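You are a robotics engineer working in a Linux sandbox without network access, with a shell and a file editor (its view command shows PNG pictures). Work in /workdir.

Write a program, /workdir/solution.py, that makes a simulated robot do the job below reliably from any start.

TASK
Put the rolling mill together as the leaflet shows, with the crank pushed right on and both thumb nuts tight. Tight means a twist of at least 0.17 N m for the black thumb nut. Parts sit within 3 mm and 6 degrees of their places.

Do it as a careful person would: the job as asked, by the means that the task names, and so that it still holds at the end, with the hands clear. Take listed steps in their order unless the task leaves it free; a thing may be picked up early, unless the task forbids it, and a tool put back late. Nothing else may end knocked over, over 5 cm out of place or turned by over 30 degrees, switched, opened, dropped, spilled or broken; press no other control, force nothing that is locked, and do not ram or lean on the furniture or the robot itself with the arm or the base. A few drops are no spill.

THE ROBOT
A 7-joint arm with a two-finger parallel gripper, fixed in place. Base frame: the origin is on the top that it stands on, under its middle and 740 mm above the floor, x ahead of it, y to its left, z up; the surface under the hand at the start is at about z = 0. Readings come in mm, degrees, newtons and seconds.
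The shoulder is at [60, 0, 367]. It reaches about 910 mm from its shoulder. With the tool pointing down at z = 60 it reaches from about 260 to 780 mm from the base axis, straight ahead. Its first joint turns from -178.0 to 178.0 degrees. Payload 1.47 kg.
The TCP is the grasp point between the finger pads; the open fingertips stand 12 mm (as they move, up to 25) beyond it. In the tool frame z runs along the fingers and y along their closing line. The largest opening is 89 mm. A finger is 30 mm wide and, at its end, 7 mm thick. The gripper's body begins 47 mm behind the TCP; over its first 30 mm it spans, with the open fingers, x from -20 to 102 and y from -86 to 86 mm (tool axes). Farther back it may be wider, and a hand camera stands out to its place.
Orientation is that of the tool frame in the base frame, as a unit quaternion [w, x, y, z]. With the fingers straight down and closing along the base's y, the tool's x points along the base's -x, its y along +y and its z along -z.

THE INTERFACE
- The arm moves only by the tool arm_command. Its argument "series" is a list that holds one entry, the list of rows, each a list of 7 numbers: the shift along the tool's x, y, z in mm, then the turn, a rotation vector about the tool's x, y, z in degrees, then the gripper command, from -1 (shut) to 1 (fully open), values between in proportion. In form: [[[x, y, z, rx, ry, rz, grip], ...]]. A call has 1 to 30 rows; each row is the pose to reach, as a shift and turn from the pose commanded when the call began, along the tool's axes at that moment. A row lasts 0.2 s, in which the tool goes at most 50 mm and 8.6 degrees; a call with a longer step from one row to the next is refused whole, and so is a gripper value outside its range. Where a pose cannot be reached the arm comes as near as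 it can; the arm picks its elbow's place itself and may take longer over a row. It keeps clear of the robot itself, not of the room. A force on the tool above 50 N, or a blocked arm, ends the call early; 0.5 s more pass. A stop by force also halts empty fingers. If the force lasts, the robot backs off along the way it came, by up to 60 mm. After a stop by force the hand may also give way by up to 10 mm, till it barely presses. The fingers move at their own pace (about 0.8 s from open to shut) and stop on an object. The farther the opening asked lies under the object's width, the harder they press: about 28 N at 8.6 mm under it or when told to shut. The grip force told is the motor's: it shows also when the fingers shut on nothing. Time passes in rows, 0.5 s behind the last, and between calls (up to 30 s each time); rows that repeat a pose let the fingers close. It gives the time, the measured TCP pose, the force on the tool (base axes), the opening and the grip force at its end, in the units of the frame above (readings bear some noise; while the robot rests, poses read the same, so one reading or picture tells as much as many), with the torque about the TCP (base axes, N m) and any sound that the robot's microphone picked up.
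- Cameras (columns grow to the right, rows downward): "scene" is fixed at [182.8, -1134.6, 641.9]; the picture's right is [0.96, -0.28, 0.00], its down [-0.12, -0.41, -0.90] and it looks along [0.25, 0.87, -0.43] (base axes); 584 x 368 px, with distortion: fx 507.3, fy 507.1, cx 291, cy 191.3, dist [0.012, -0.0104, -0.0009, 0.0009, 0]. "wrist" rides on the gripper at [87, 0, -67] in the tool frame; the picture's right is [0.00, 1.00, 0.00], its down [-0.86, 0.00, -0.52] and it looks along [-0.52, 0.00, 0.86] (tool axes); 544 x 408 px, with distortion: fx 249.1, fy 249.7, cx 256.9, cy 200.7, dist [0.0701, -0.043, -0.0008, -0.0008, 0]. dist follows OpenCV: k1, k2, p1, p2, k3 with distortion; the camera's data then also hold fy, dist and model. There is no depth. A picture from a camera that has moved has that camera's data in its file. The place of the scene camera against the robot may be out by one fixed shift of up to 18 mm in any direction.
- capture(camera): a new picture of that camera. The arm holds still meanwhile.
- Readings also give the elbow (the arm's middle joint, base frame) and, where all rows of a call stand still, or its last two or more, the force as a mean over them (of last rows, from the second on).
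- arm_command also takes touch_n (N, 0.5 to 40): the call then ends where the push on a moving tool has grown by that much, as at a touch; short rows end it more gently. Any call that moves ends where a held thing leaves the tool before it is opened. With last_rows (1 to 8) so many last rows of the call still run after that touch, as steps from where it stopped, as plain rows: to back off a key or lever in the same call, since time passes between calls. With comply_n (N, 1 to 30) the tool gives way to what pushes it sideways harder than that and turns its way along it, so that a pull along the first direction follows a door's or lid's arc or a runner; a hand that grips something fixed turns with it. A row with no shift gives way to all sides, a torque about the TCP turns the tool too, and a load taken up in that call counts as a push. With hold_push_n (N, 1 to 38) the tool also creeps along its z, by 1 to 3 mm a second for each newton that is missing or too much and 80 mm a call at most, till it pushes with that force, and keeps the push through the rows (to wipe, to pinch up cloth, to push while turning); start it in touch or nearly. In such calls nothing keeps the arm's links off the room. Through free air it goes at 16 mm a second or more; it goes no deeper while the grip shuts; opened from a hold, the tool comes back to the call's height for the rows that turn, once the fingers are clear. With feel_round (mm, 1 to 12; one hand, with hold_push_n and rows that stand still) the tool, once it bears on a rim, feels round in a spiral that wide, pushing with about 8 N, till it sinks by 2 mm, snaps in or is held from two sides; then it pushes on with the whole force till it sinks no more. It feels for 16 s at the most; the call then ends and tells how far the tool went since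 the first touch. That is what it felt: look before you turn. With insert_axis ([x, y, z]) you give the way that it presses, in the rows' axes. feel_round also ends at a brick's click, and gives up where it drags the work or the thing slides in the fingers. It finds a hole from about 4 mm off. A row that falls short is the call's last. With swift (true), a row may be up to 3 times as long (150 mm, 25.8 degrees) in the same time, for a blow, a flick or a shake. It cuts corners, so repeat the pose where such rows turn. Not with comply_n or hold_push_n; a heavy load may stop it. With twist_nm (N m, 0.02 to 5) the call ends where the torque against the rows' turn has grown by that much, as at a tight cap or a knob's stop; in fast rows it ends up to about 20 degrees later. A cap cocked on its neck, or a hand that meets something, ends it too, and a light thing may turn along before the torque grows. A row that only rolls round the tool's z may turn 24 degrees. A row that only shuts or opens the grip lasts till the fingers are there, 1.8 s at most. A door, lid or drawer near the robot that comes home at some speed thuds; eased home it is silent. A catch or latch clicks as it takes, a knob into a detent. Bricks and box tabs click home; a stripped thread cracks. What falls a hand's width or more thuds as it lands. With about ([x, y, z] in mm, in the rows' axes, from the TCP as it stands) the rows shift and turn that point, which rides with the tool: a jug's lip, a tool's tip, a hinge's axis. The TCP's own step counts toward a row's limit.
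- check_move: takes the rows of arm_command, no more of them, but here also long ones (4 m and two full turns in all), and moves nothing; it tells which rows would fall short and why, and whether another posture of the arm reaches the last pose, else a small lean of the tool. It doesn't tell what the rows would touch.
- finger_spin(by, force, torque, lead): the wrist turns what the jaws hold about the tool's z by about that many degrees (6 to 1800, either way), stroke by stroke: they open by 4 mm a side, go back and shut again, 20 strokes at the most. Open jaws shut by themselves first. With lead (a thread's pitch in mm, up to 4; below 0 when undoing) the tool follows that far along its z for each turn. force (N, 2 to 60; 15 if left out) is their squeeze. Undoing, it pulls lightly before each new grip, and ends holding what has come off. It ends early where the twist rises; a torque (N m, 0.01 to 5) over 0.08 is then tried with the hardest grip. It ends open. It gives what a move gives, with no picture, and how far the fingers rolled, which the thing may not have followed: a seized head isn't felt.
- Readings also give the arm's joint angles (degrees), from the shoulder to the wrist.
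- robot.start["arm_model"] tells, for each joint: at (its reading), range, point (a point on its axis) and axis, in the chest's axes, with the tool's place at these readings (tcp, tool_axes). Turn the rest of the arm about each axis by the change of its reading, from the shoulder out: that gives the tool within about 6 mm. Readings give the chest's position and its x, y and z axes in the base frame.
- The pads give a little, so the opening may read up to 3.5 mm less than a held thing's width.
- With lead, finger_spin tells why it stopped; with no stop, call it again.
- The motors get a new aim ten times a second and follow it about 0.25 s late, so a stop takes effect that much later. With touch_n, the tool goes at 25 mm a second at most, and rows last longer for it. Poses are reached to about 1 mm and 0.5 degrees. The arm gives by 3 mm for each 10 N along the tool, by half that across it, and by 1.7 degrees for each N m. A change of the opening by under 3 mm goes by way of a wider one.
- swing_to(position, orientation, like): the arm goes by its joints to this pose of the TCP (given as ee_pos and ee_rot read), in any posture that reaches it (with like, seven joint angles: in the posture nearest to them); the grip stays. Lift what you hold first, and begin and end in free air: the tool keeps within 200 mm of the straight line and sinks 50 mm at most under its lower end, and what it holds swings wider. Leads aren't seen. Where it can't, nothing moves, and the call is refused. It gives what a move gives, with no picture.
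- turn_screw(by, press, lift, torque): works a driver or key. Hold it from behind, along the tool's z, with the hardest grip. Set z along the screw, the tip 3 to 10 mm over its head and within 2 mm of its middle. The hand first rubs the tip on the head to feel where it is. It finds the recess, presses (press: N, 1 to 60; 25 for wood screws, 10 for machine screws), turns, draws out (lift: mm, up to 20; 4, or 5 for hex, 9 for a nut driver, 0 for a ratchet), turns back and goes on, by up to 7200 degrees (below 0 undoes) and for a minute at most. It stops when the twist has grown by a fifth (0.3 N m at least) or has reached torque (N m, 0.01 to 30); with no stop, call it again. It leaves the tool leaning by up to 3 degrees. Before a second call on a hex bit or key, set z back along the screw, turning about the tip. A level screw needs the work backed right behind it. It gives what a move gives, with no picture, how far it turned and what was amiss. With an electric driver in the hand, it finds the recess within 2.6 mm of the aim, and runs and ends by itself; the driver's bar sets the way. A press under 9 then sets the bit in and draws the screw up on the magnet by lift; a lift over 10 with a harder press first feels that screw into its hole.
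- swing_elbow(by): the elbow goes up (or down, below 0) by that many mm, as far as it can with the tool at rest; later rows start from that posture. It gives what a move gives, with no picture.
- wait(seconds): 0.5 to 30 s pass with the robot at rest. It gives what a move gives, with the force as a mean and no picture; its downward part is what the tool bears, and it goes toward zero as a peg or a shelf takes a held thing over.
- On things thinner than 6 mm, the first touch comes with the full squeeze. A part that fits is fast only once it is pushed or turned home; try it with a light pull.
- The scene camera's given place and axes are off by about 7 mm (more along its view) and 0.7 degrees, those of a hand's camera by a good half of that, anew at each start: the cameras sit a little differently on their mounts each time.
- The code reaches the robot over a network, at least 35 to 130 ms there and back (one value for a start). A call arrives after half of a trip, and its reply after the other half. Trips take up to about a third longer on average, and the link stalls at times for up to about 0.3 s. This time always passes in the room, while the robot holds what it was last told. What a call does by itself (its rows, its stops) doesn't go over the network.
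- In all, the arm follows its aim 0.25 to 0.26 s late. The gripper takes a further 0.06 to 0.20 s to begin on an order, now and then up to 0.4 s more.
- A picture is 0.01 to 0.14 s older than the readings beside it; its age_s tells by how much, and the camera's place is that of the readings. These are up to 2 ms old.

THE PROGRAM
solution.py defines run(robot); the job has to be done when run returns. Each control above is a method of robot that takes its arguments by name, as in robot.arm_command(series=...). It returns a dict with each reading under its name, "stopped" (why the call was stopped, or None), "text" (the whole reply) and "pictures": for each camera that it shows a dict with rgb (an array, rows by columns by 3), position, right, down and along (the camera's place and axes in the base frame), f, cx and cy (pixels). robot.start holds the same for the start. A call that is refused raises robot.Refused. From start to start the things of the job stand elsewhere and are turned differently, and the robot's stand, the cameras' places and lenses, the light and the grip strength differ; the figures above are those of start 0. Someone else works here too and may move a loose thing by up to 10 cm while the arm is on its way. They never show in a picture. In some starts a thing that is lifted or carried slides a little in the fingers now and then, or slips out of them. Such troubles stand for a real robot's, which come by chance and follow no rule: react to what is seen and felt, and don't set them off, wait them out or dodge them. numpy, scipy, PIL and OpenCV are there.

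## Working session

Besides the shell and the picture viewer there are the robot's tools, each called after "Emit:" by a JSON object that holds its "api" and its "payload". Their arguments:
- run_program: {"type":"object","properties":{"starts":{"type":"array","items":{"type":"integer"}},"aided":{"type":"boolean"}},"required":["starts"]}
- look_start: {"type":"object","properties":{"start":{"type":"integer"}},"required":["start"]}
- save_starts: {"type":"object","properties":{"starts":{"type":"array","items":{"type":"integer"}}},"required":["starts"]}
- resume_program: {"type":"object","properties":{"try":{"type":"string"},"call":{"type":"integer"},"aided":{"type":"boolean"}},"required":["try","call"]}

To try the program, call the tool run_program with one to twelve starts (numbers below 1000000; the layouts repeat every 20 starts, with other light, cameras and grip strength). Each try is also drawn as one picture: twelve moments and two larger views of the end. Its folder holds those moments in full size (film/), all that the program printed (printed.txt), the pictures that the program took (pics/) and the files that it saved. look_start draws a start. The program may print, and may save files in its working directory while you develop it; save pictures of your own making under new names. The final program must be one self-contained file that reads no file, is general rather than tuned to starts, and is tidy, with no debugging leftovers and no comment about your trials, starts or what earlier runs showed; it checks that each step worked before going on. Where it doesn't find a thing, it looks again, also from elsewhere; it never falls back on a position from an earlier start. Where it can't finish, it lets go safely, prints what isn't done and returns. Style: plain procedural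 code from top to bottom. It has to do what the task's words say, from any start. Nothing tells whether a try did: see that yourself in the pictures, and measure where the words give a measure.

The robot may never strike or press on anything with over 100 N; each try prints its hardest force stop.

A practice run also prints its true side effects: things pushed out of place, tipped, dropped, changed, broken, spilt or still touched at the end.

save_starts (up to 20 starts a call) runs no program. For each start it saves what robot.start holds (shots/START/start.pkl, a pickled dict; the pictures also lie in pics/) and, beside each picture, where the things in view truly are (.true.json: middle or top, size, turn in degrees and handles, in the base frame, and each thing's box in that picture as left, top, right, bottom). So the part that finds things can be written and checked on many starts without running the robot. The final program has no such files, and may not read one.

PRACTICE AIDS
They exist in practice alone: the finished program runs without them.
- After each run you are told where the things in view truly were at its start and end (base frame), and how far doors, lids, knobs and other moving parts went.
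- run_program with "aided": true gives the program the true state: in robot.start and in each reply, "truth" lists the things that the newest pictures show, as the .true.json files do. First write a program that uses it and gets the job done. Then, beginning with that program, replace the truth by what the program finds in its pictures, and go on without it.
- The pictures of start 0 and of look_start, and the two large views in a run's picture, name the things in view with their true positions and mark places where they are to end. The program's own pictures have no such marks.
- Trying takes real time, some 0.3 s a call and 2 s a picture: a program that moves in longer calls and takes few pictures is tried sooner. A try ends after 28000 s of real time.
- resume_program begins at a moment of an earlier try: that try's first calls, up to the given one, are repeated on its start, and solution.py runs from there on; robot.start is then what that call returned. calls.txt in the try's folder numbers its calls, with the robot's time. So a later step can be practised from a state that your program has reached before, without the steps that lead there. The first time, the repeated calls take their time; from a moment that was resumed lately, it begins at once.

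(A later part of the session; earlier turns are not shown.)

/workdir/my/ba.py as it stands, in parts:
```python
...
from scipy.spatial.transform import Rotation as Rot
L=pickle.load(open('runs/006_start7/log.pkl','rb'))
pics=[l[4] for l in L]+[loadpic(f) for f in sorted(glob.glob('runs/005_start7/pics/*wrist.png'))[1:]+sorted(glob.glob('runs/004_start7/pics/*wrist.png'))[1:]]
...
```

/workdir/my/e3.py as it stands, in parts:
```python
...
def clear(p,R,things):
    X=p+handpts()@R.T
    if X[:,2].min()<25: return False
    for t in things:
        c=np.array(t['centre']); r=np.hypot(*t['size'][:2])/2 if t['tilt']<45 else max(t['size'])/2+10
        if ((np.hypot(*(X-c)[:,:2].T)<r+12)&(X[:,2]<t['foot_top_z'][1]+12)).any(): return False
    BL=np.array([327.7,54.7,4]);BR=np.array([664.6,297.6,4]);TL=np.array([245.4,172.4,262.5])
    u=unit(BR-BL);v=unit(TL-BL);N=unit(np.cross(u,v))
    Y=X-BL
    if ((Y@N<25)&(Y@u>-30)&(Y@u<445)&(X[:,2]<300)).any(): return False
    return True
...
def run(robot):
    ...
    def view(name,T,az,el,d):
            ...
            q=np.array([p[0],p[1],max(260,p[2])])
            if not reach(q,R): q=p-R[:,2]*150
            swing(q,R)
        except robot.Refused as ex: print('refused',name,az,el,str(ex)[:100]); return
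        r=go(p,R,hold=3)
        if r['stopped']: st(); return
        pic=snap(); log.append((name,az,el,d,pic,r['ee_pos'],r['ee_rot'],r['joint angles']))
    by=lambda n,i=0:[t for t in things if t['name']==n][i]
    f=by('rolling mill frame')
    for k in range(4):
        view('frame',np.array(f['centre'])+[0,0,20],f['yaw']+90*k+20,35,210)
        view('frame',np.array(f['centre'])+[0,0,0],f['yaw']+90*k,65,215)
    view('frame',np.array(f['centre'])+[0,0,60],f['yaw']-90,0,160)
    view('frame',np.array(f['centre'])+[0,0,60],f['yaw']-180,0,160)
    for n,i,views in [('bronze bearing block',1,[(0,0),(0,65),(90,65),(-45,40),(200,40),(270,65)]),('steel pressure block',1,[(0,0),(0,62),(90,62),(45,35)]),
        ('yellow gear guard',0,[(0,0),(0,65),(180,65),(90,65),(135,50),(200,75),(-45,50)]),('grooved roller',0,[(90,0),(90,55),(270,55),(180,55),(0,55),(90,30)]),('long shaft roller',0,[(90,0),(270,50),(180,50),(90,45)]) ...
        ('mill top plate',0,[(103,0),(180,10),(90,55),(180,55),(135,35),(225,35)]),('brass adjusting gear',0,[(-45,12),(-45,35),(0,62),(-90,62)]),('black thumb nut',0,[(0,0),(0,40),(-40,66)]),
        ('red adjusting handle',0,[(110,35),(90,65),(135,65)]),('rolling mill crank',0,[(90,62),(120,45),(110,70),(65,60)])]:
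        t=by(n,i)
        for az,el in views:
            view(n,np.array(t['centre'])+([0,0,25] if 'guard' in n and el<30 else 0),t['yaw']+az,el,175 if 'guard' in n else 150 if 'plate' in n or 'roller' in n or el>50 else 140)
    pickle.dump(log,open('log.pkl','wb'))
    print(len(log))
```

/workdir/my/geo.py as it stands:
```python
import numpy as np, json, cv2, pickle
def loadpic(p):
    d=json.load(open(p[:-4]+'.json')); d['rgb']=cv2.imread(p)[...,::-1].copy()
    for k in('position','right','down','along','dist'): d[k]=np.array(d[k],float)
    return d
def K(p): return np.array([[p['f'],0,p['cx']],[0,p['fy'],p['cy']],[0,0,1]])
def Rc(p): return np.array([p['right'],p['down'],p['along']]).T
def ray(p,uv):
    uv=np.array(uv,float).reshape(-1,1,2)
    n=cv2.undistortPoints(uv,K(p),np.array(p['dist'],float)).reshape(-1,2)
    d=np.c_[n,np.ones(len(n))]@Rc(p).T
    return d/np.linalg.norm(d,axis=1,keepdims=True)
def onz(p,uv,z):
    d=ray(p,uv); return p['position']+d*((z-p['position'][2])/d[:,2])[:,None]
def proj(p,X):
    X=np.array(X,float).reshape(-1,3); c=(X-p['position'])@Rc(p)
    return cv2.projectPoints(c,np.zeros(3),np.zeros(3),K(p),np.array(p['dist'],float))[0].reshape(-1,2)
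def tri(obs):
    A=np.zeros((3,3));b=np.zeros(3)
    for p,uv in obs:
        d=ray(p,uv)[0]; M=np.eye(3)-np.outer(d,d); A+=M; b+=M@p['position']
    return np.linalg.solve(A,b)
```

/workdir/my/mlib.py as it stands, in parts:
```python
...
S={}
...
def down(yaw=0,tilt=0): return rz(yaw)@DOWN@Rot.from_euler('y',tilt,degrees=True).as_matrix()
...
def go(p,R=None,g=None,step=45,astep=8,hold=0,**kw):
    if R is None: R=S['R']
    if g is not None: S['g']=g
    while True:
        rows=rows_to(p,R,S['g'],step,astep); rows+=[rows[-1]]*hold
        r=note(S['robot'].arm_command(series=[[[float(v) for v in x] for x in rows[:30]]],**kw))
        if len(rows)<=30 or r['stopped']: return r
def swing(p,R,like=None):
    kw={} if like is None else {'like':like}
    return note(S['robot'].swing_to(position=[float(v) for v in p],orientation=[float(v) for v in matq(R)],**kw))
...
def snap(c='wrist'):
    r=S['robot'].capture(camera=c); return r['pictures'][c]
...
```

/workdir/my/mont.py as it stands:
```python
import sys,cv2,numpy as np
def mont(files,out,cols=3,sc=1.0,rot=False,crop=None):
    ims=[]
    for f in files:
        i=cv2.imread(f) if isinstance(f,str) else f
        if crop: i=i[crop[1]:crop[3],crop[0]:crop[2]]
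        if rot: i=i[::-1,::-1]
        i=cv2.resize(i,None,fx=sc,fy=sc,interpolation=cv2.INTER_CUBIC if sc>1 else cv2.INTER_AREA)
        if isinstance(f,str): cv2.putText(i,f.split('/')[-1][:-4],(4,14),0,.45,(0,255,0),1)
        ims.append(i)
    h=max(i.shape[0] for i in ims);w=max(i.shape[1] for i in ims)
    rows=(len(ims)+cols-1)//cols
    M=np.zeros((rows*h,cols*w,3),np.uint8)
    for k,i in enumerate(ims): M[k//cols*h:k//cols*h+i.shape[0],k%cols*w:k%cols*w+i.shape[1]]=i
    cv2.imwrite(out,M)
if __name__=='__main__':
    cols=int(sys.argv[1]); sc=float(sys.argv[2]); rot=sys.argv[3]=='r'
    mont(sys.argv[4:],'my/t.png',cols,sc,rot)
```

```bash
cd /workdir; cat > my/meas.py <<'E'
import sys,glob,pickle; sys.path.insert(0,'my')
from geo import *
from scipy.spatial.transform import Rotation as Rot
from mont import mont
def adj(p,x):
    q=dict(p); R=Rc(p); u,_,vt=np.linalg.svd(R);R=u@vt; q['position']=p['position']+R@x[:3]; R=R@Rot.from_rotvec(x[3:6],degrees=True).as_matrix()
    q['right'],q['down'],q['along']=R.T
    return q
L=pickle.load(open('runs/006_start7/log.pkl','rb'))
CAL=np.array([0.103,1.687,-8.318,0.03,-0.026,0.053])
P=[adj(l[4],CAL) for l in L]
def rz(a): return Rot.from_euler('z',a,degrees=True).as_matrix()
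def rect(p,o,yaw,axis,val,ur,vr,sc=6,grid=10,gam=.6):
    ax='xyz'.index(axis); ua,va={0:(1,2),1:(0,2),2:(0,1)}[ax]
    U,V=np.meshgrid(ur[0]+np.arange((ur[1]-ur[0])*sc)/sc,vr[1]-np.arange((vr[1]-vr[0])*sc)/sc)
    X=np.zeros(U.shape+(3,));X[...,ax]=val;X[...,ua]=U;X[...,va]=V
    uv=proj(p,X.reshape(-1,3)@rz(yaw).T+o).reshape(U.shape+(2,)).astype(np.float32)
    im=cv2.remap(p['rgb'][...,::-1].copy(),uv[...,0],uv[...,1],cv2.INTER_CUBIC)
    im=((im/255.)**gam*255).astype(np.uint8); g=im.copy()
    for u in range(int(np.ceil(ur[0]/grid))*grid,ur[1],grid):
        x=int((u-ur[0])*sc); cv2.line(g,(x,0),(x,9999),(0,255,0),1); cv2.putText(im,str(u),(x+1,10),0,.35,(255,255,255),1);cv2.putText(g,str(u),(x+1,10),0,.35,(255,255,255),1)
    for v in range(int(np.ceil(vr[0]/grid))*grid,vr[1],grid):
        y=int((vr[1]-v)*sc); cv2.line(g,(0,y),(9999,y),(0,255,0),1); cv2.putText(im,str(v),(1,y-1),0,.35,(255,255,255),1);cv2.putText(g,str(v),(1,y-1),0,.35,(255,255,255),1)
    return cv2.addWeighted(im,.7,g,.3,0)
E
python3 -c "
import sys; sys.path.insert(0,'my')
from meas import *
o=np.array([566,-20,0])+rz(121)@[15,0,0]
mont([rect(P[4],o,121,'z',126,(-70,70),(-70,70)),rect(P[0],o,121,'z',12,(-100,40),(-70,70))],'my/t.png',2)
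"
```

```text
(no output)
```

View /workdir/my/t.png

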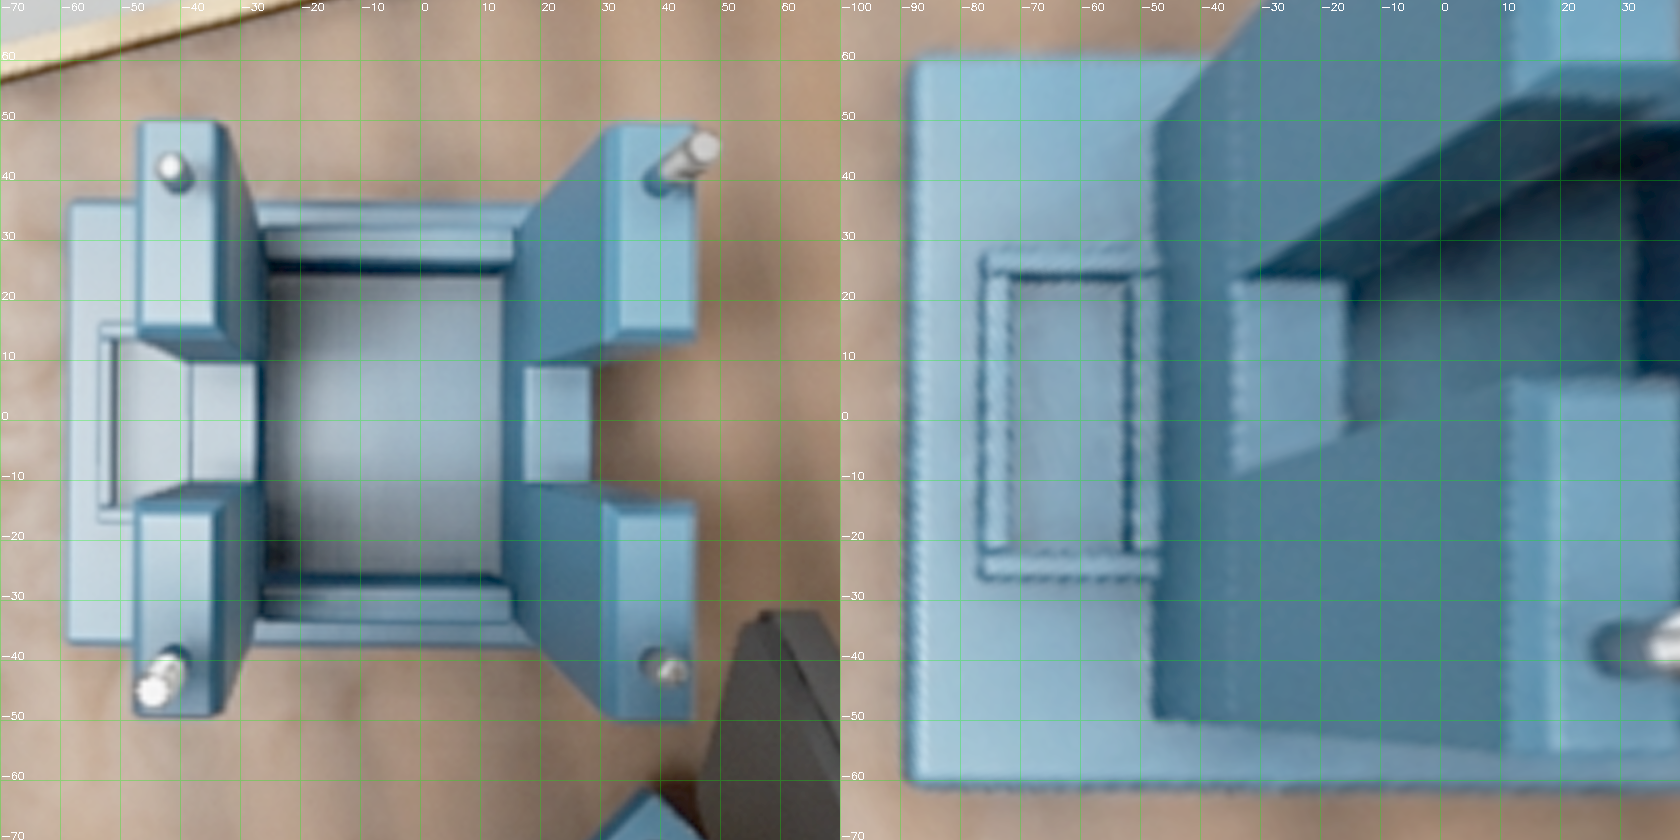

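```bash
cd /workdir; mkdir -p src; cat > src/a_head.py <<'E'
"""Put the rolling mill together as its leaflet shows.

Lengths are in mm and angles in degrees. A pose is a 4x4 matrix. Every part is
a small model of convex solids; its pose is measured by laying the model's
edges over pictures of the hand camera.
"""
import itertools

import cv2
import numpy as np
from scipy import ndimage
from scipy.spatial.transform import Rotation


# ---------------------------------------------------------------- geometry

X, Y, Z = np.eye(3)


def unit(v):
    v = np.asarray(v, float)
    return v / (np.linalg.norm(v, axis=-1, keepdims=True) + 1e-12)


def shift(x=0.0, y=0.0, z=0.0):
    pose = np.eye(4)
    pose[:3, 3] = x, y, z
    return pose


def turn(vector):
    pose = np.eye(4)
    pose[:3, :3] = Rotation.from_rotvec(vector, degrees=True).as_matrix()
    return pose


def inverse(pose):
    back = np.eye(4)
    back[:3, :3] = pose[:3, :3].T
    back[:3, 3] = -pose[:3, :3].T @ pose[:3, 3]
    return back


def carry(pose, points):
    return np.asarray(points, float) @ pose[:3, :3].T + pose[:3, 3]


def turn_of(pose):
    return Rotation.from_matrix(pose[:3, :3]).as_rotvec(degrees=True)


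def yaw_of(pose):
    return np.degrees(np.arctan2(pose[1, 0], pose[0, 0]))


def angle_between(a, b):
    return np.degrees(np.arccos(np.clip(unit(a) @ unit(b), -1, 1)))


def nudge(pose, step, pivot=(0, 0, 0)):
    """The pose shifted and turned, in its own axes, about a point of its own."""
    return pose @ shift(*(step[:3] + pivot)) @ turn(step[3:]) @ shift(*-np.asarray(pivot, float))


def differ(a, b):
    """Distance and angle between two poses."""
    return np.linalg.norm(a[:3, 3] - b[:3, 3]), np.linalg.norm(turn_of(inverse(a) @ b))

E
cat > src/b_solid.py <<'E'

# ------------------------------------------------------------------ solids

def loft(rings, colour):
    """A convex solid through parallel rings of corners: its faces and edges."""
    rings = np.array(rings, float)
    layers, n = rings.shape[:2]
    middle = rings.mean((0, 1))
    following = np.roll(rings, -1, 1)
    sides = unit(np.cross(following[1:] - rings[:-1], rings[1:] - following[:-1]))
    sides *= np.sign(np.sum(sides * (rings[:-1] - middle), -1, keepdims=True))
    cap = unit(np.cross(rings[0, 1] - rings[0, 0], rings[0, 2] - rings[0, 1]))
    cap *= np.sign(cap @ (rings[-1, 0] - middle))
    bands = np.concatenate([np.tile(-cap, (1, n, 1)), sides, np.tile(cap, (1, n, 1))])
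    normals = np.vstack([-cap, cap, sides.reshape(-1, 3)])
    anchors = np.vstack([rings[0, 0], rings[-1, 0], rings[:-1].reshape(-1, 3)])
    around = np.stack([rings, following, bands[:-1], bands[1:]], 2).reshape(-1, 4, 3)
    along = np.stack([rings[:-1], rings[1:], sides, np.roll(sides, 1, 1)], 2).reshape(-1, 4, 3)
    return dict(corners=rings.reshape(-1, 3), normals=normals, offsets=np.sum(normals * anchors, 1),
                edges=np.vstack([around, along]), colour=colour,
                smooth=np.r_[np.zeros(len(around), bool), np.full(len(along), n > 8)])


def oblong(x0, x1, y0, y1, z):
    return [(x0, y0, z), (x1, y0, z), (x1, y1, z), (x0, y1, z)]


def box(x0, x1, y0, y1, z0, z1, colour):
    return loft([oblong(x0, x1, y0, y1, z0), oblong(x0, x1, y0, y1, z1)], colour)


def rod(axis, u, v, profile, colour, n=24):
    """A turned solid along x or z through (u, v); the profile lists (place, radius)."""
    a = np.arange(n) * 2 * np.pi / n
    rings = [np.c_[u + r * np.cos(a), v + r * np.sin(a), np.full(n, h)] for h, r in profile]
    return loft([ring if axis == "z" else ring[:, [2, 0, 1]] for ring in rings], colour)


def depth_in(solids, points):
    """How deep points lie in a set of solids; below zero, about how far outside."""
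    return np.max([np.min(s["offsets"] - points @ s["normals"].T, -1) for s in solids], 0)


def make_model(solids, holes=(), spacing=1.5):
    """Solids with points along their open edges. Holes give only the rim at their far end."""
    rims = [h["edges"][len(h["corners"]) // 2:len(h["corners"])] for h in holes]
    edges = np.vstack([s["edges"] for s in solids] + rims)
    smooth = np.concatenate([s["smooth"] for s in solids] + [np.zeros(len(r), bool) for r in rims])
    counts = np.maximum(1, np.round(np.linalg.norm(edges[:, 1] - edges[:, 0], axis=1) / spacing)).astype(int)
    index = np.repeat(np.arange(len(edges)), counts)
    share = np.concatenate([(np.arange(c) + 0.5) / c for c in counts])
    start, end, left, right = edges[index].transpose(1, 0, 2)
    points = start + (end - start) * share[:, None]
    tangents = unit(end - start)
    is_rim = index >= len(edges) - sum(map(len, rims))
    left = np.where(is_rim[:, None], right, left)
    a = (np.arange(16) + 0.5)[:, None, None] * np.pi / 8
    ring = points + 0.1 * (np.cos(a) * left + np.sin(a) * np.cross(tangents, left))
    filled = (depth_in(solids, ring) > 0).sum(0)
    keep = is_rim | np.where(smooth[index], filled <= 8, (filled != 8) & (filled < 15))
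    corners = np.vstack([s["corners"] for s in solids])
    return dict(solids=solids, points=points[keep], tangents=tangents[keep], left=left[keep],
                right=right[keep], smooth=smooth[index][keep], corners=corners,
                middle=(corners.min(0) + corners.max(0)) / 2, edges=edges, index=index[keep], share=share[keep])


def hidden(solids, points, eye):
    """Which points have one of the solids between them and the eye."""
    rays = eye - points
    near = 0.4 / np.linalg.norm(rays, axis=1)
    behind = np.zeros(len(points), bool)
    for s in solids:
        room = s["offsets"] - 0.02 - points @ s["normals"].T
        rate = rays @ s["normals"].T
        meet = room / np.where(rate == 0, 1e-9, rate)
        enter = np.maximum(np.where(rate < 0, meet, 0).max(1), near)
        behind |= enter < np.where(rate >= 0, meet, 1).min(1)
    return behind


def edges_in_sight(model, eye):
    """Indices of the edge points seen from an eye, and which of them lie on an outline."""
    rays = eye - model["points"]
    left, right = np.sum(model["left"] * rays, 1) > 0, np.sum(model["right"] * rays, 1) > 0
    facing = np.flatnonzero(np.where(model["smooth"], left != right, left | right))
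    seen = facing[~hidden(model["solids"], model["points"][facing], eye)]
    return seen, left[seen] != right[seen]

E
cat > my/fitdim.py <<'E'
import sys; sys.path.insert(0,'my')
exec(open('src/a_head.py').read()); exec(open('src/b_solid.py').read())
from meas import *
from scipy.optimize import least_squares
def prep(p):
    if 'im' not in p: p['im']=cv2.GaussianBlur((p['rgb']/255.).astype(np.float32)**.8,(0,0),.5)
    return p['im']
def search(p,uv,nrm,reach,sigma):
    im=prep(p); off=np.arange(-reach-1,reach+1.01,.5); tan=nrm[:,::-1]*[1,-1]
    prof=0
    for t in(-1,0,1):
        q=(uv[:,None]+off[None,:,None]*nrm[:,None]+t*tan[:,None]).astype(np.float32)
        prof=prof+cv2.remap(im,q[...,0],q[...,1],cv2.INTER_CUBIC)/3
    g=np.linalg.norm(prof[:,2:]-prof[:,:-2],axis=2); o=off[1:-1]
    pk=(g[:,1:-1]>=g[:,:-2])&(g[:,1:-1]>g[:,2:])
    sc=pk*np.minimum(g[:,1:-1],.15)*np.exp(-o[1:-1]**2/2/sigma**2)
    k=sc.argmax(1)+1; i=np.arange(len(uv)); a,b,c=g[i,k-1],g[i,k],g[i,k+1]
    d=o[k]+.25*(a-c)/np.minimum(a-2*b+c,-1e-9)
    w=np.where(sc.max(1)>0,np.clip((b-.015)/.06,0,1),0)
    return np.where(w>0,d,0),w
def fingers(uv): return ((uv[:,1]>235)&((uv[:,0]<170)|(uv[:,0]>345)))|(uv[:,1]>365)|(uv[:,0]<5)|(uv[:,0]>538)|(uv[:,1]<5)
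def fitdim(build,dims,free,obs,spacing=1.5,sched=(4,3,2,1.5,1,1),posefree=(0,1,2,3,4,5),quiet=False):
    """obs: list of [pose,[pics]]"""
    dims=dict(dims)
    for sg in sched:
        m=make_model(*build(**dims),spacing=spacing)
        dP=[]
        for k in free:
            e=make_model(*build(**{**dims,k:dims[k]+.01}),spacing=50)['edges'][m['index']]
            dP.append((e[:,0]+(e[:,1]-e[:,0])*m['share'][:,None]-m['points'])/.01)
        Js=[];rs=[];ws=[];n=len(free)+6*len(obs)
        for oi,(T,pics) in enumerate(obs):
            for p in pics:
                s,_=edges_in_sight(m,carry(inverse(T),p['position']))
                uv=proj(p,carry(T,m['points'][s])); ok=~fingers(uv); s=s[ok];uv=uv[ok]
                t=proj(p,carry(T,m['points'][s]+.1*m['tangents'][s]))-uv; nrm=unit(t)[:,::-1]*[1,-1]
                d,w=search(p,uv,nrm,int(sg*2+1),sg); w=w*np.clip(np.linalg.norm(t,axis=1)*10,0,1)
                J=np.zeros((len(s),n))
                for j,D in enumerate(dP): J[:,j]=((proj(p,carry(T,m['points'][s]+.1*D[s]))-uv)*nrm).sum(1)*10
                for j in posefree: J[:,len(free)+6*oi+j]=((proj(p,carry(nudge(T,np.eye(6)[j]*.1),m['points'][s]))-uv)*nrm).sum(1)*10
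                Js.append(J);rs.append(d);ws.append(w)
        J=np.vstack(Js);r=np.concatenate(rs);w0=np.concatenate(ws);x=np.zeros(n)
        for it in range(8):
            w=w0/(1+((r-J@x)/(sg*.5))**2); H=J.T@(J*w[:,None])+np.eye(n)*.3; x=np.linalg.solve(H,J.T@(w*r))
        for j,k in enumerate(free): dims[k]+=x[j]
        for oi,o in enumerate(obs): o[0]=nudge(o[0],x[len(free)+6*oi:][:6])
    sd=np.sqrt(np.diag(np.linalg.inv(H)))*.5
    if not quiet:
        print(' '.join(f'{k}={dims[k]:.2f}({sd[j]:.2f})' for j,k in enumerate(free)),'med res',np.median(abs(r[w0>.5])).round(2))
        for T,_ in obs: print('  pose',T[:3,3].round(2),'yaw',yaw_of(T).round(2),'z axis',T[:3,2].round(4))
    return dims,make_model(*build(**dims),spacing=spacing)
def overlay(m,T,p,sc=4,pad=8,gam=.6):
    s,_=edges_in_sight(m,carry(inverse(T),p['position'])); uv=proj(p,carry(T,m['points'][s]))
    a=np.maximum(uv.min(0)-pad,0).astype(int); b=(uv.max(0)+pad).astype(int)
    im=p['rgb'][a[1]:b[1],a[0]:b[0],::-1]; im=cv2.resize(((im/255.)**gam*255).astype(np.uint8),None,fx=sc,fy=sc,interpolation=cv2.INTER_CUBIC)
    for q in (uv-a+.5)*sc-.5: cv2.circle(im,(int(round(q[0])),int(round(q[1]))),1,(0,255,0),-1)
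    return im[::-1,::-1].copy()
E
cat > my/d_frame.py <<'E'
exec(open('my/fitdim.py').read())
def build(bx0,bx1,by,bz,xi,xo,yi,yo,top,ch,cz,sill,wy,wz,px,py,pr,pl,ps,pc,sx0,sx1,sy,sw,sz):
    c='blue';S=[box(bx0,bx1,-by,by,0,bz,c)]
    for sx in(1,-1):
        a,b=sorted([sx*xi,sx*xo])
        S.append(box(a,b,-yi,yi,bz,sill,c))
        for s in(1,-1):
            y0,y1=sorted([s*yi,s*yo]); t0,t1=sorted([s*(yi+ch),s*yo])
            S.append(loft([oblong(a,b,y0,y1,bz),oblong(a,b,y0,y1,top-cz),oblong(a+ch,b-ch,t0,t1,top)],c))
            h=pl if s==sx else ps
            S.append(rod('z',sx*px,s*py,[(top,pr),(h-pc,pr),(h,pr-1)],'steel',12))
        S.append(box(-xi,xi,*sorted([sx*wy,sx*yo]),bz,wz,c))
        S.append(box(sx0-sw,sx1+sw,*sorted([sx*sy,sx*(sy+sw)]),bz,sz,c))
    S+=[box(sx0-sw,sx0,-sy,sy,bz,sz,c),box(sx1,sx1+sw,-sy,sy,bz,sz,c)]
    return S,[]
d=dict(bx0=-88,bx1=58,by=62,bz=12,xi=31,xo=48,yi=13.5,yo=50,top=127,ch=2,cz=3,sill=45,wy=42,wz=34,px=40,py=41,pr=3,pl=148,ps=135,pc=1.5,sx0=-72,sx1=-52,sy=22.5,sw=3,sz=16)
obs=[[shift(566,-20,0)@turn(Z*121)@shift(15,0,0),P[:6]]]
d,m=fitdim(build,d,list(d),obs,2,sched=(5,4,4,3,3,2,2,1.5,1,1),posefree=(0,1,3,4,5))
mont([overlay(m,obs[0][0],p,3.5) for p in (P[0],P[2])],'my/t.png',2)
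E
time python3 my/d_frame.py
```

```text
bx0=-86.49(0.05) bx1=57.32(0.06) by=61.24(0.03) bz=12.22(0.08) xi=32.07(0.02) xo=47.78(0.02) yi=13.71(0.02) yo=49.76(0.02) top=126.08(0.03) ch=1.92(0.02) cz=3.87(0.06) sill=49.86(0.11) wy=40.79(0.03) wz=38.72(0.09) px=39.97(0.02) py=39.94(0.02) pr=2.63(0.02) pl=148.47(0.08) ps=134.59(0.08) pc=0.15(0.10) sx0=-72.62(0.91) sx1=-49.54(0.91) sy=23.86(0.91) sw=1.96(0.91) sz=10.24(0.91) med res 0.31
  pose [558.55  -7.65  -0.  ] yaw 120.63 z axis [ 1.9e-03 -5.0e-04  1.0e+00]
real	0m6.450s
user	0m7.382s
sys	0m0.205s
```

View /workdir/my/t.png

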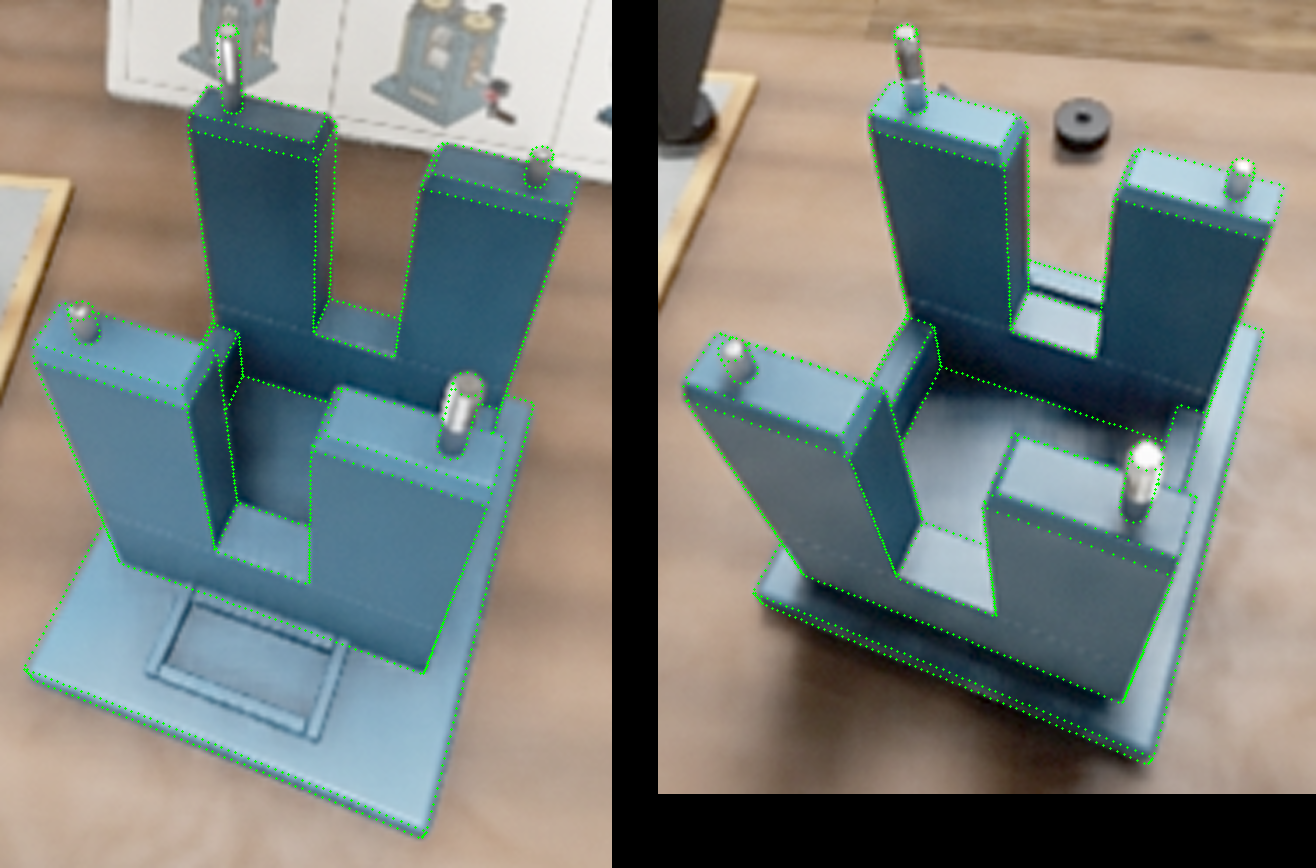

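```bash
cd /workdir; cat > my/d_parts.py <<'E'
exec(open('my/fitdim.py').read())
o=np.array([558.55,-7.65,0])
ims=[rect(P[i],o,120.63,'z',16,(-85,-40),(-35,35),sc=9,grid=5) for i in (0,3,4,5)]
mont(ims,'my/t.png',4)
def bearing(hx,by,fy,fx,h,gy,gz,ch,cz):
    c='b';S=[box(-hx,hx,-gy,gy,0,gz,c)]
    for s in(1,-1):
        a,b=sorted([s*gy,s*by]);t0,t1=sorted([s*(gy+ch),s*by])
        S.append(loft([oblong(-hx,hx,a,b,0),oblong(-hx,hx,a,b,h-cz),oblong(-hx,hx,t0,t1,h)],c))
        for t in(1,-1): S.append(box(*sorted([t*fx,t*hx]),*sorted([s*by,s*fy]),0,h,c))
    return S,[]
d=dict(hx=12,by=13.2,fy=17,fx=8.6,h=31,gy=6.4,gz=9,ch=2.5,cz=4)
obs=[[shift(421,-430,0)@turn(Z*81),P[6:11]]]
d,m=fitdim(bearing,d,list(d),obs,1,sched=(3,2,2,1.5,1,1,1),posefree=(0,1,2,5))
ims=[overlay(m,obs[0][0],p,5) for p in P[6:10]]
def press(hx,by,fy,fx,h):
    c='b';S=[box(-hx,hx,-by,by,0,h,c)]
    for s in(1,-1):
        for t in(1,-1): S.append(box(*sorted([t*fx,t*hx]),*sorted([s*by,s*fy]),0,h,c))
    return S,[]
d=dict(hx=12,by=13.2,fy=17,fx=8.6,h=12)
obs=[[shift(457,-244,8)@turn(Z*-54),P[11:14]]]
d,m=fitdim(press,d,list(d),obs,1,sched=(3,2,2,1.5,1,1,1),posefree=(0,1,2,5))
ims+=[overlay(m,obs[0][0],p,5) for p in P[11:14]]
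def guard(hx,hy,h,w,wb,wt):
    c='y';S=[box(-hx,-hx+wb,-hy,hy,0,h,c),box(-hx+wb,hx,-hy+w,hy-w,h-wt,h,c)]
    for s in(1,-1): S.append(box(-hx+wb,hx,*sorted([s*hy,s*(hy-w)]),0,h,c))
    return S,[]
d=dict(hx=9.5,hy=22,h=108,w=2.5,wb=2.5,wt=2.5)
obs=[[shift(252,-313,0)@turn(Z*179),P[14:21]]]
d,m=fitdim(guard,d,list(d),obs,1.5,sched=(3,2,2,1.5,1,1,1),posefree=(0,1,2,5))
ims+=[overlay(m,obs[0][0],P[18],2)]
mont(ims,'my/t2.png',4)
o=np.array([356,-168,28])
mont([rect(P[24],o,45,'z',0,(-80,100),(-25,90),sc=8,grid=10)],'my/t3.png',1)
E
time python3 my/d_parts.py
```

```text
hx=11.83(0.02) by=12.87(0.03) fy=16.79(0.02) fx=8.97(0.03) h=30.35(0.06) gy=6.59(0.02) gz=9.25(0.08) ch=2.39(0.03) cz=3.64(0.06) med res 0.29
  pose [ 421.02 -430.65    0.59] yaw 80.51 z axis [0. 0. 1.]
hx=11.59(0.03) by=12.79(0.04) fy=16.75(0.03) fx=9.00(0.05) h=11.31(0.07) med res 0.21
  pose [ 457.01 -244.84    8.73] yaw -53.98 z axis [0. 0. 1.]
hx=8.99(0.02) hy=21.82(0.02) h=107.10(0.06) w=2.17(0.02) wb=2.48(0.09) wt=1.77(0.04) med res 0.23
  pose [ 252.39 -313.98    0.83] yaw 178.71 z axis [0. 0. 1.]
real	0m2.893s
user	0m2.618s
sys	0m0.964s
```

View /workdir/my/t.png

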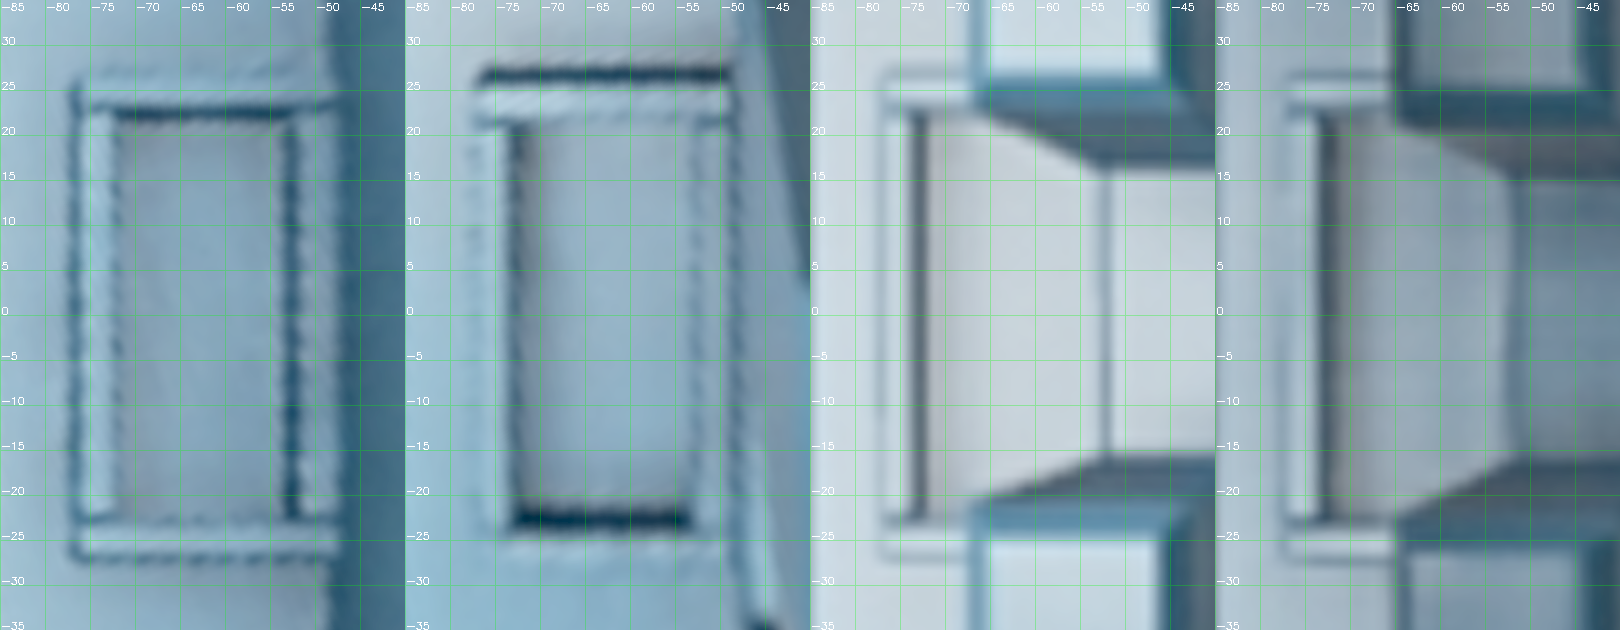

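View /workdir/my/t2.png

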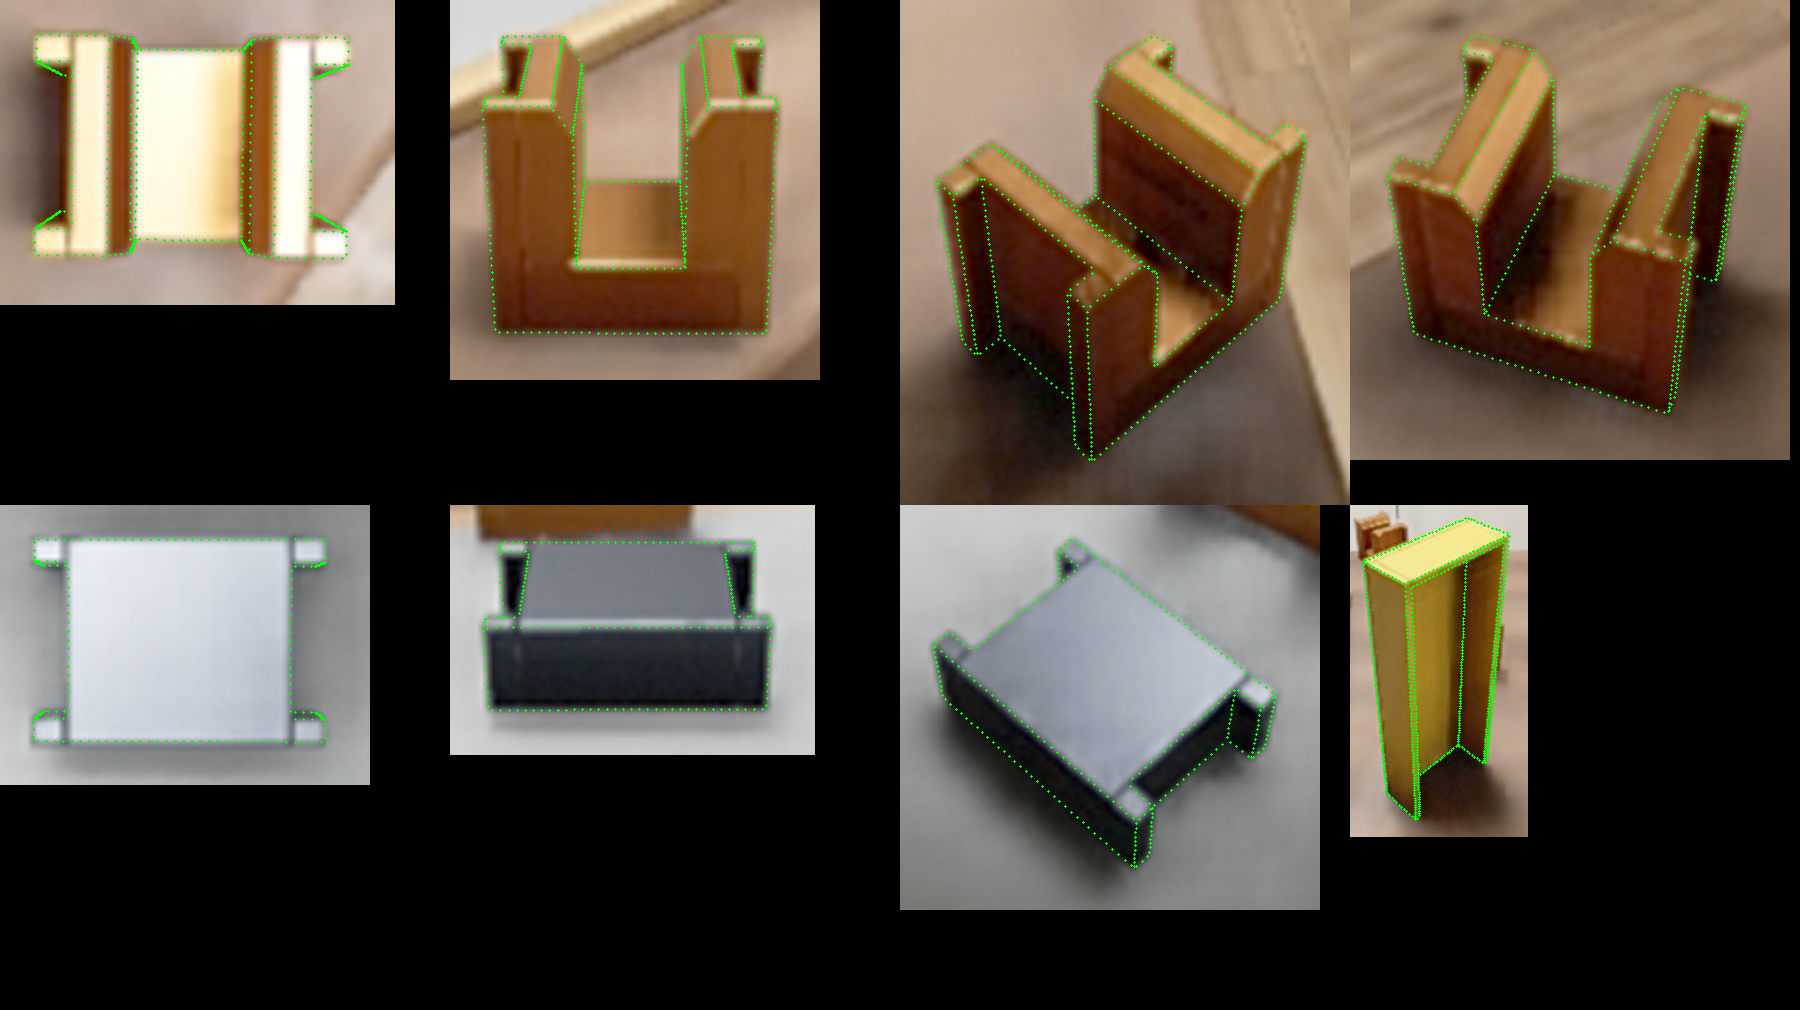

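View /workdir/my/t3.png

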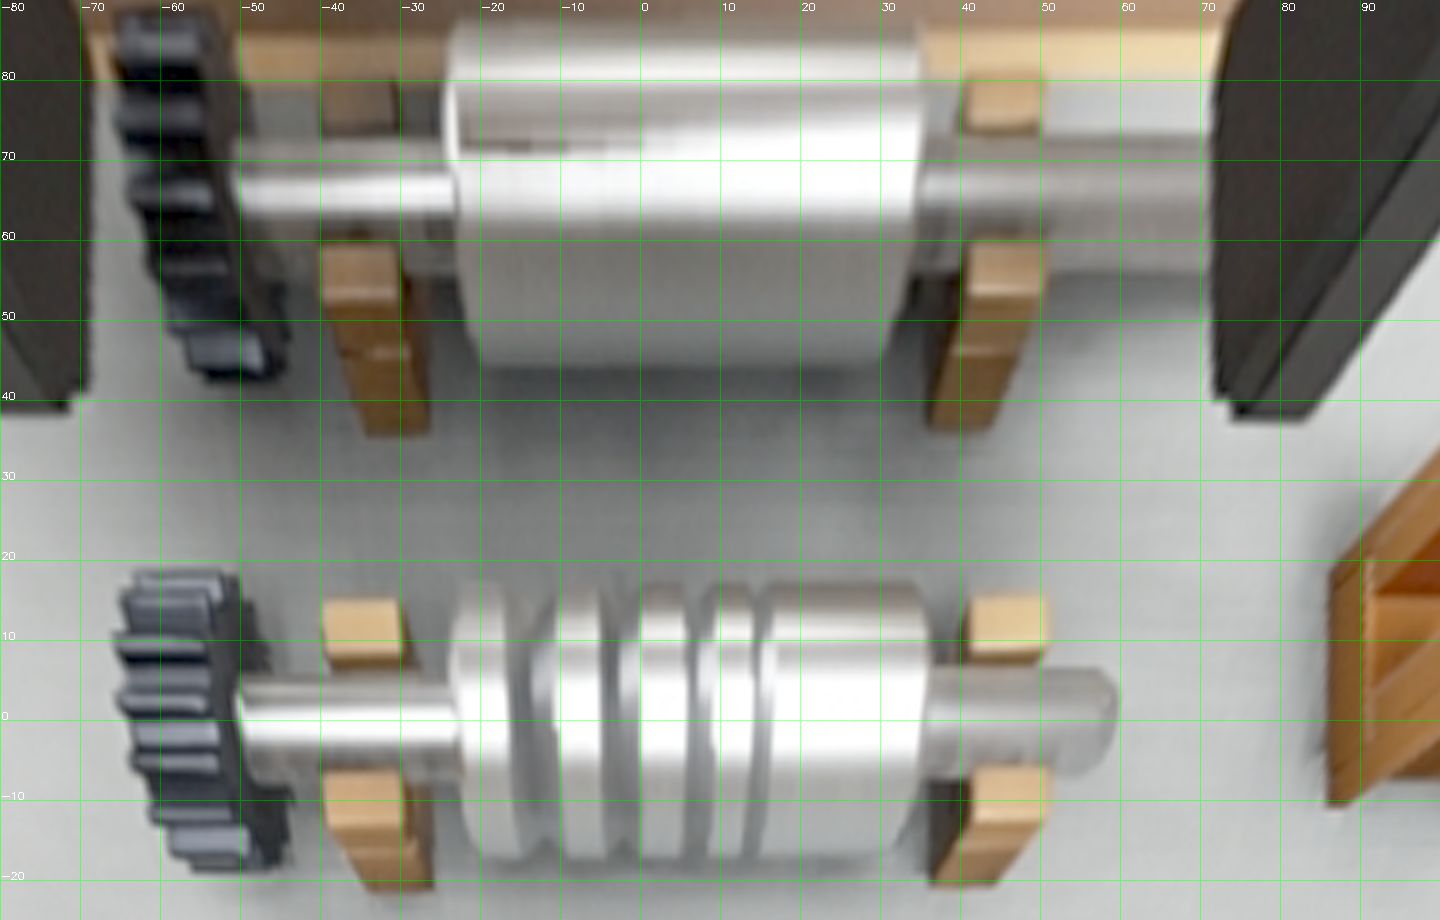

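```bash
cd /workdir
python3 -c "
import sys; sys.path.insert(0,'my')
from geo import *
from scipy.optimize import least_squares
p=loadpic('shots/5/pics/000_scene.png')
def res(x):
    a=x[2];t=np.radians(30); u=np.array([np.cos(a),np.sin(a),0]); n=np.array([-np.sin(a),np.cos(a),0]); v=n*np.sin(t)+np.array([0,0,np.cos(t)]);BL=np.r_[x[:2],4]
    return np.r_[proj(p,BL+v*296)[0]-(340,108),proj(p,BL+v*296+u*415)[0]-(502,119),proj(p,BL+u*415)[0]-(465,252)]
r=least_squares(res,[300,100,.8]);print(r.x,r.fun)
import pickle; print({k:v for k,v in pickle.load(open('shots/12/start.pkl','rb'))['pictures']['scene'].items() if k!='rgb'})
"
```

```text
[180.55794555  91.75366307   0.85239278] [-0.57442962 -2.3782436   0.80269614 -0.38818834 -0.33269864  0.20601367]
{'position': array([ 750.2, -422.1,  487.4]), 'right': array([0.8962, 0.4437, 0.    ]), 'down': array([ 0.1854, -0.3744, -0.9086]), 'along': array([-0.4032,  0.8142, -0.4177]), 'f': 439.9, 'cx': 291.0, 'cy': 191.3, 'fy': 439.7, 'dist': array([ 0.012 , -0.0104, -0.0009,  0.0009,  0.    ]), 'model': 'radial', 'age_s': 0.025}
```

```bash
cd /workdir; python3 - <<'E'
import json
s=open('my/e3.py').read()
s=s.replace("""BL=np.array([327.7,54.7,4]);BR=np.array([664.6,297.6,4]);TL=np.array([245.4,172.4,262.5])
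    u=unit(BR-BL);v=unit(TL-BL);N=unit(np.cross(u,v))""","""BL=np.array([180.5,91.7,4]);u=np.array([np.cos(.852),np.sin(.852),0]);v=np.array([-u[1]/2,u[0]/2,.866]);N=unit(np.cross(u,v))""").replace('(Y@N<25)','(Y@N<35)')
a=s.index("    f=by('rolling mill frame')"); b=s.index("    pickle.dump")
s=s[:a]+"""    if robot.start['ee_pos'][0]<100:
        c=robot.start['pictures']['scene']; q=c['position']+c['along']*270+[0,0,-60]
        swing(q,down(26-90))
        for yaw,gs in [(26-90,[1,.5,0,-.4,-.7,-1]),(26,[-1,1])]:
            for g in gs:
                r=go(q,down(yaw),g=g,hold=6); r=go(q,down(yaw),hold=3); log.append(('hand',yaw,g,r['finger_gap'],snap('scene'),r['ee_pos'],r['ee_rot'],snap('wrist')))
        pickle.dump(log,open('log.pkl','wb')); return
    f=by('rolling mill frame')
    for k in range(4): view('frame',np.array(f['centre'])+[0,0,20],f['yaw']+90*k+20,35,230)
    for n,i,views in [('mill top plate',0,[(0,0),(90,35),(45,55),(135,40),(0,50),(180,45),(70,60),(-60,30)]),('brass adjusting gear',0,[(20,0),(60,35),(-10,35),(60,62)]),('black thumb nut',0,[(20,5),(0,40),(60,66),(40,72),(90,40),(-20,68)]),
        ('red adjusting handle',0,[(35,28),(0,65),(60,65),(30,50),(-20,45)]),('rolling mill crank',0,[(25,22),(12,66),(60,62),(-20,60),(30,45),(85,50)])]:
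        t=by(n,i)
        for az,el in views:
            view(n,np.array(t['centre']),az,el,165 if 'plate' in n else 155 if el>50 else 145)
    view('tray',np.array([600,260,10]),30,25,300);view('tray',np.array([600,260,10]),80,35,300);view('tray',np.array([600,260,10]),-20,35,300)
"""+s[b:]
open('my/e4.py','w').write(s)
T=json.load(open('shots/5/pics/000_scene.true.json'))['things']
open('solution.py','w').write(f'THINGS={T}\n'+open('my/mlib.py').read()+s)
E
```

```text
(no output)
```

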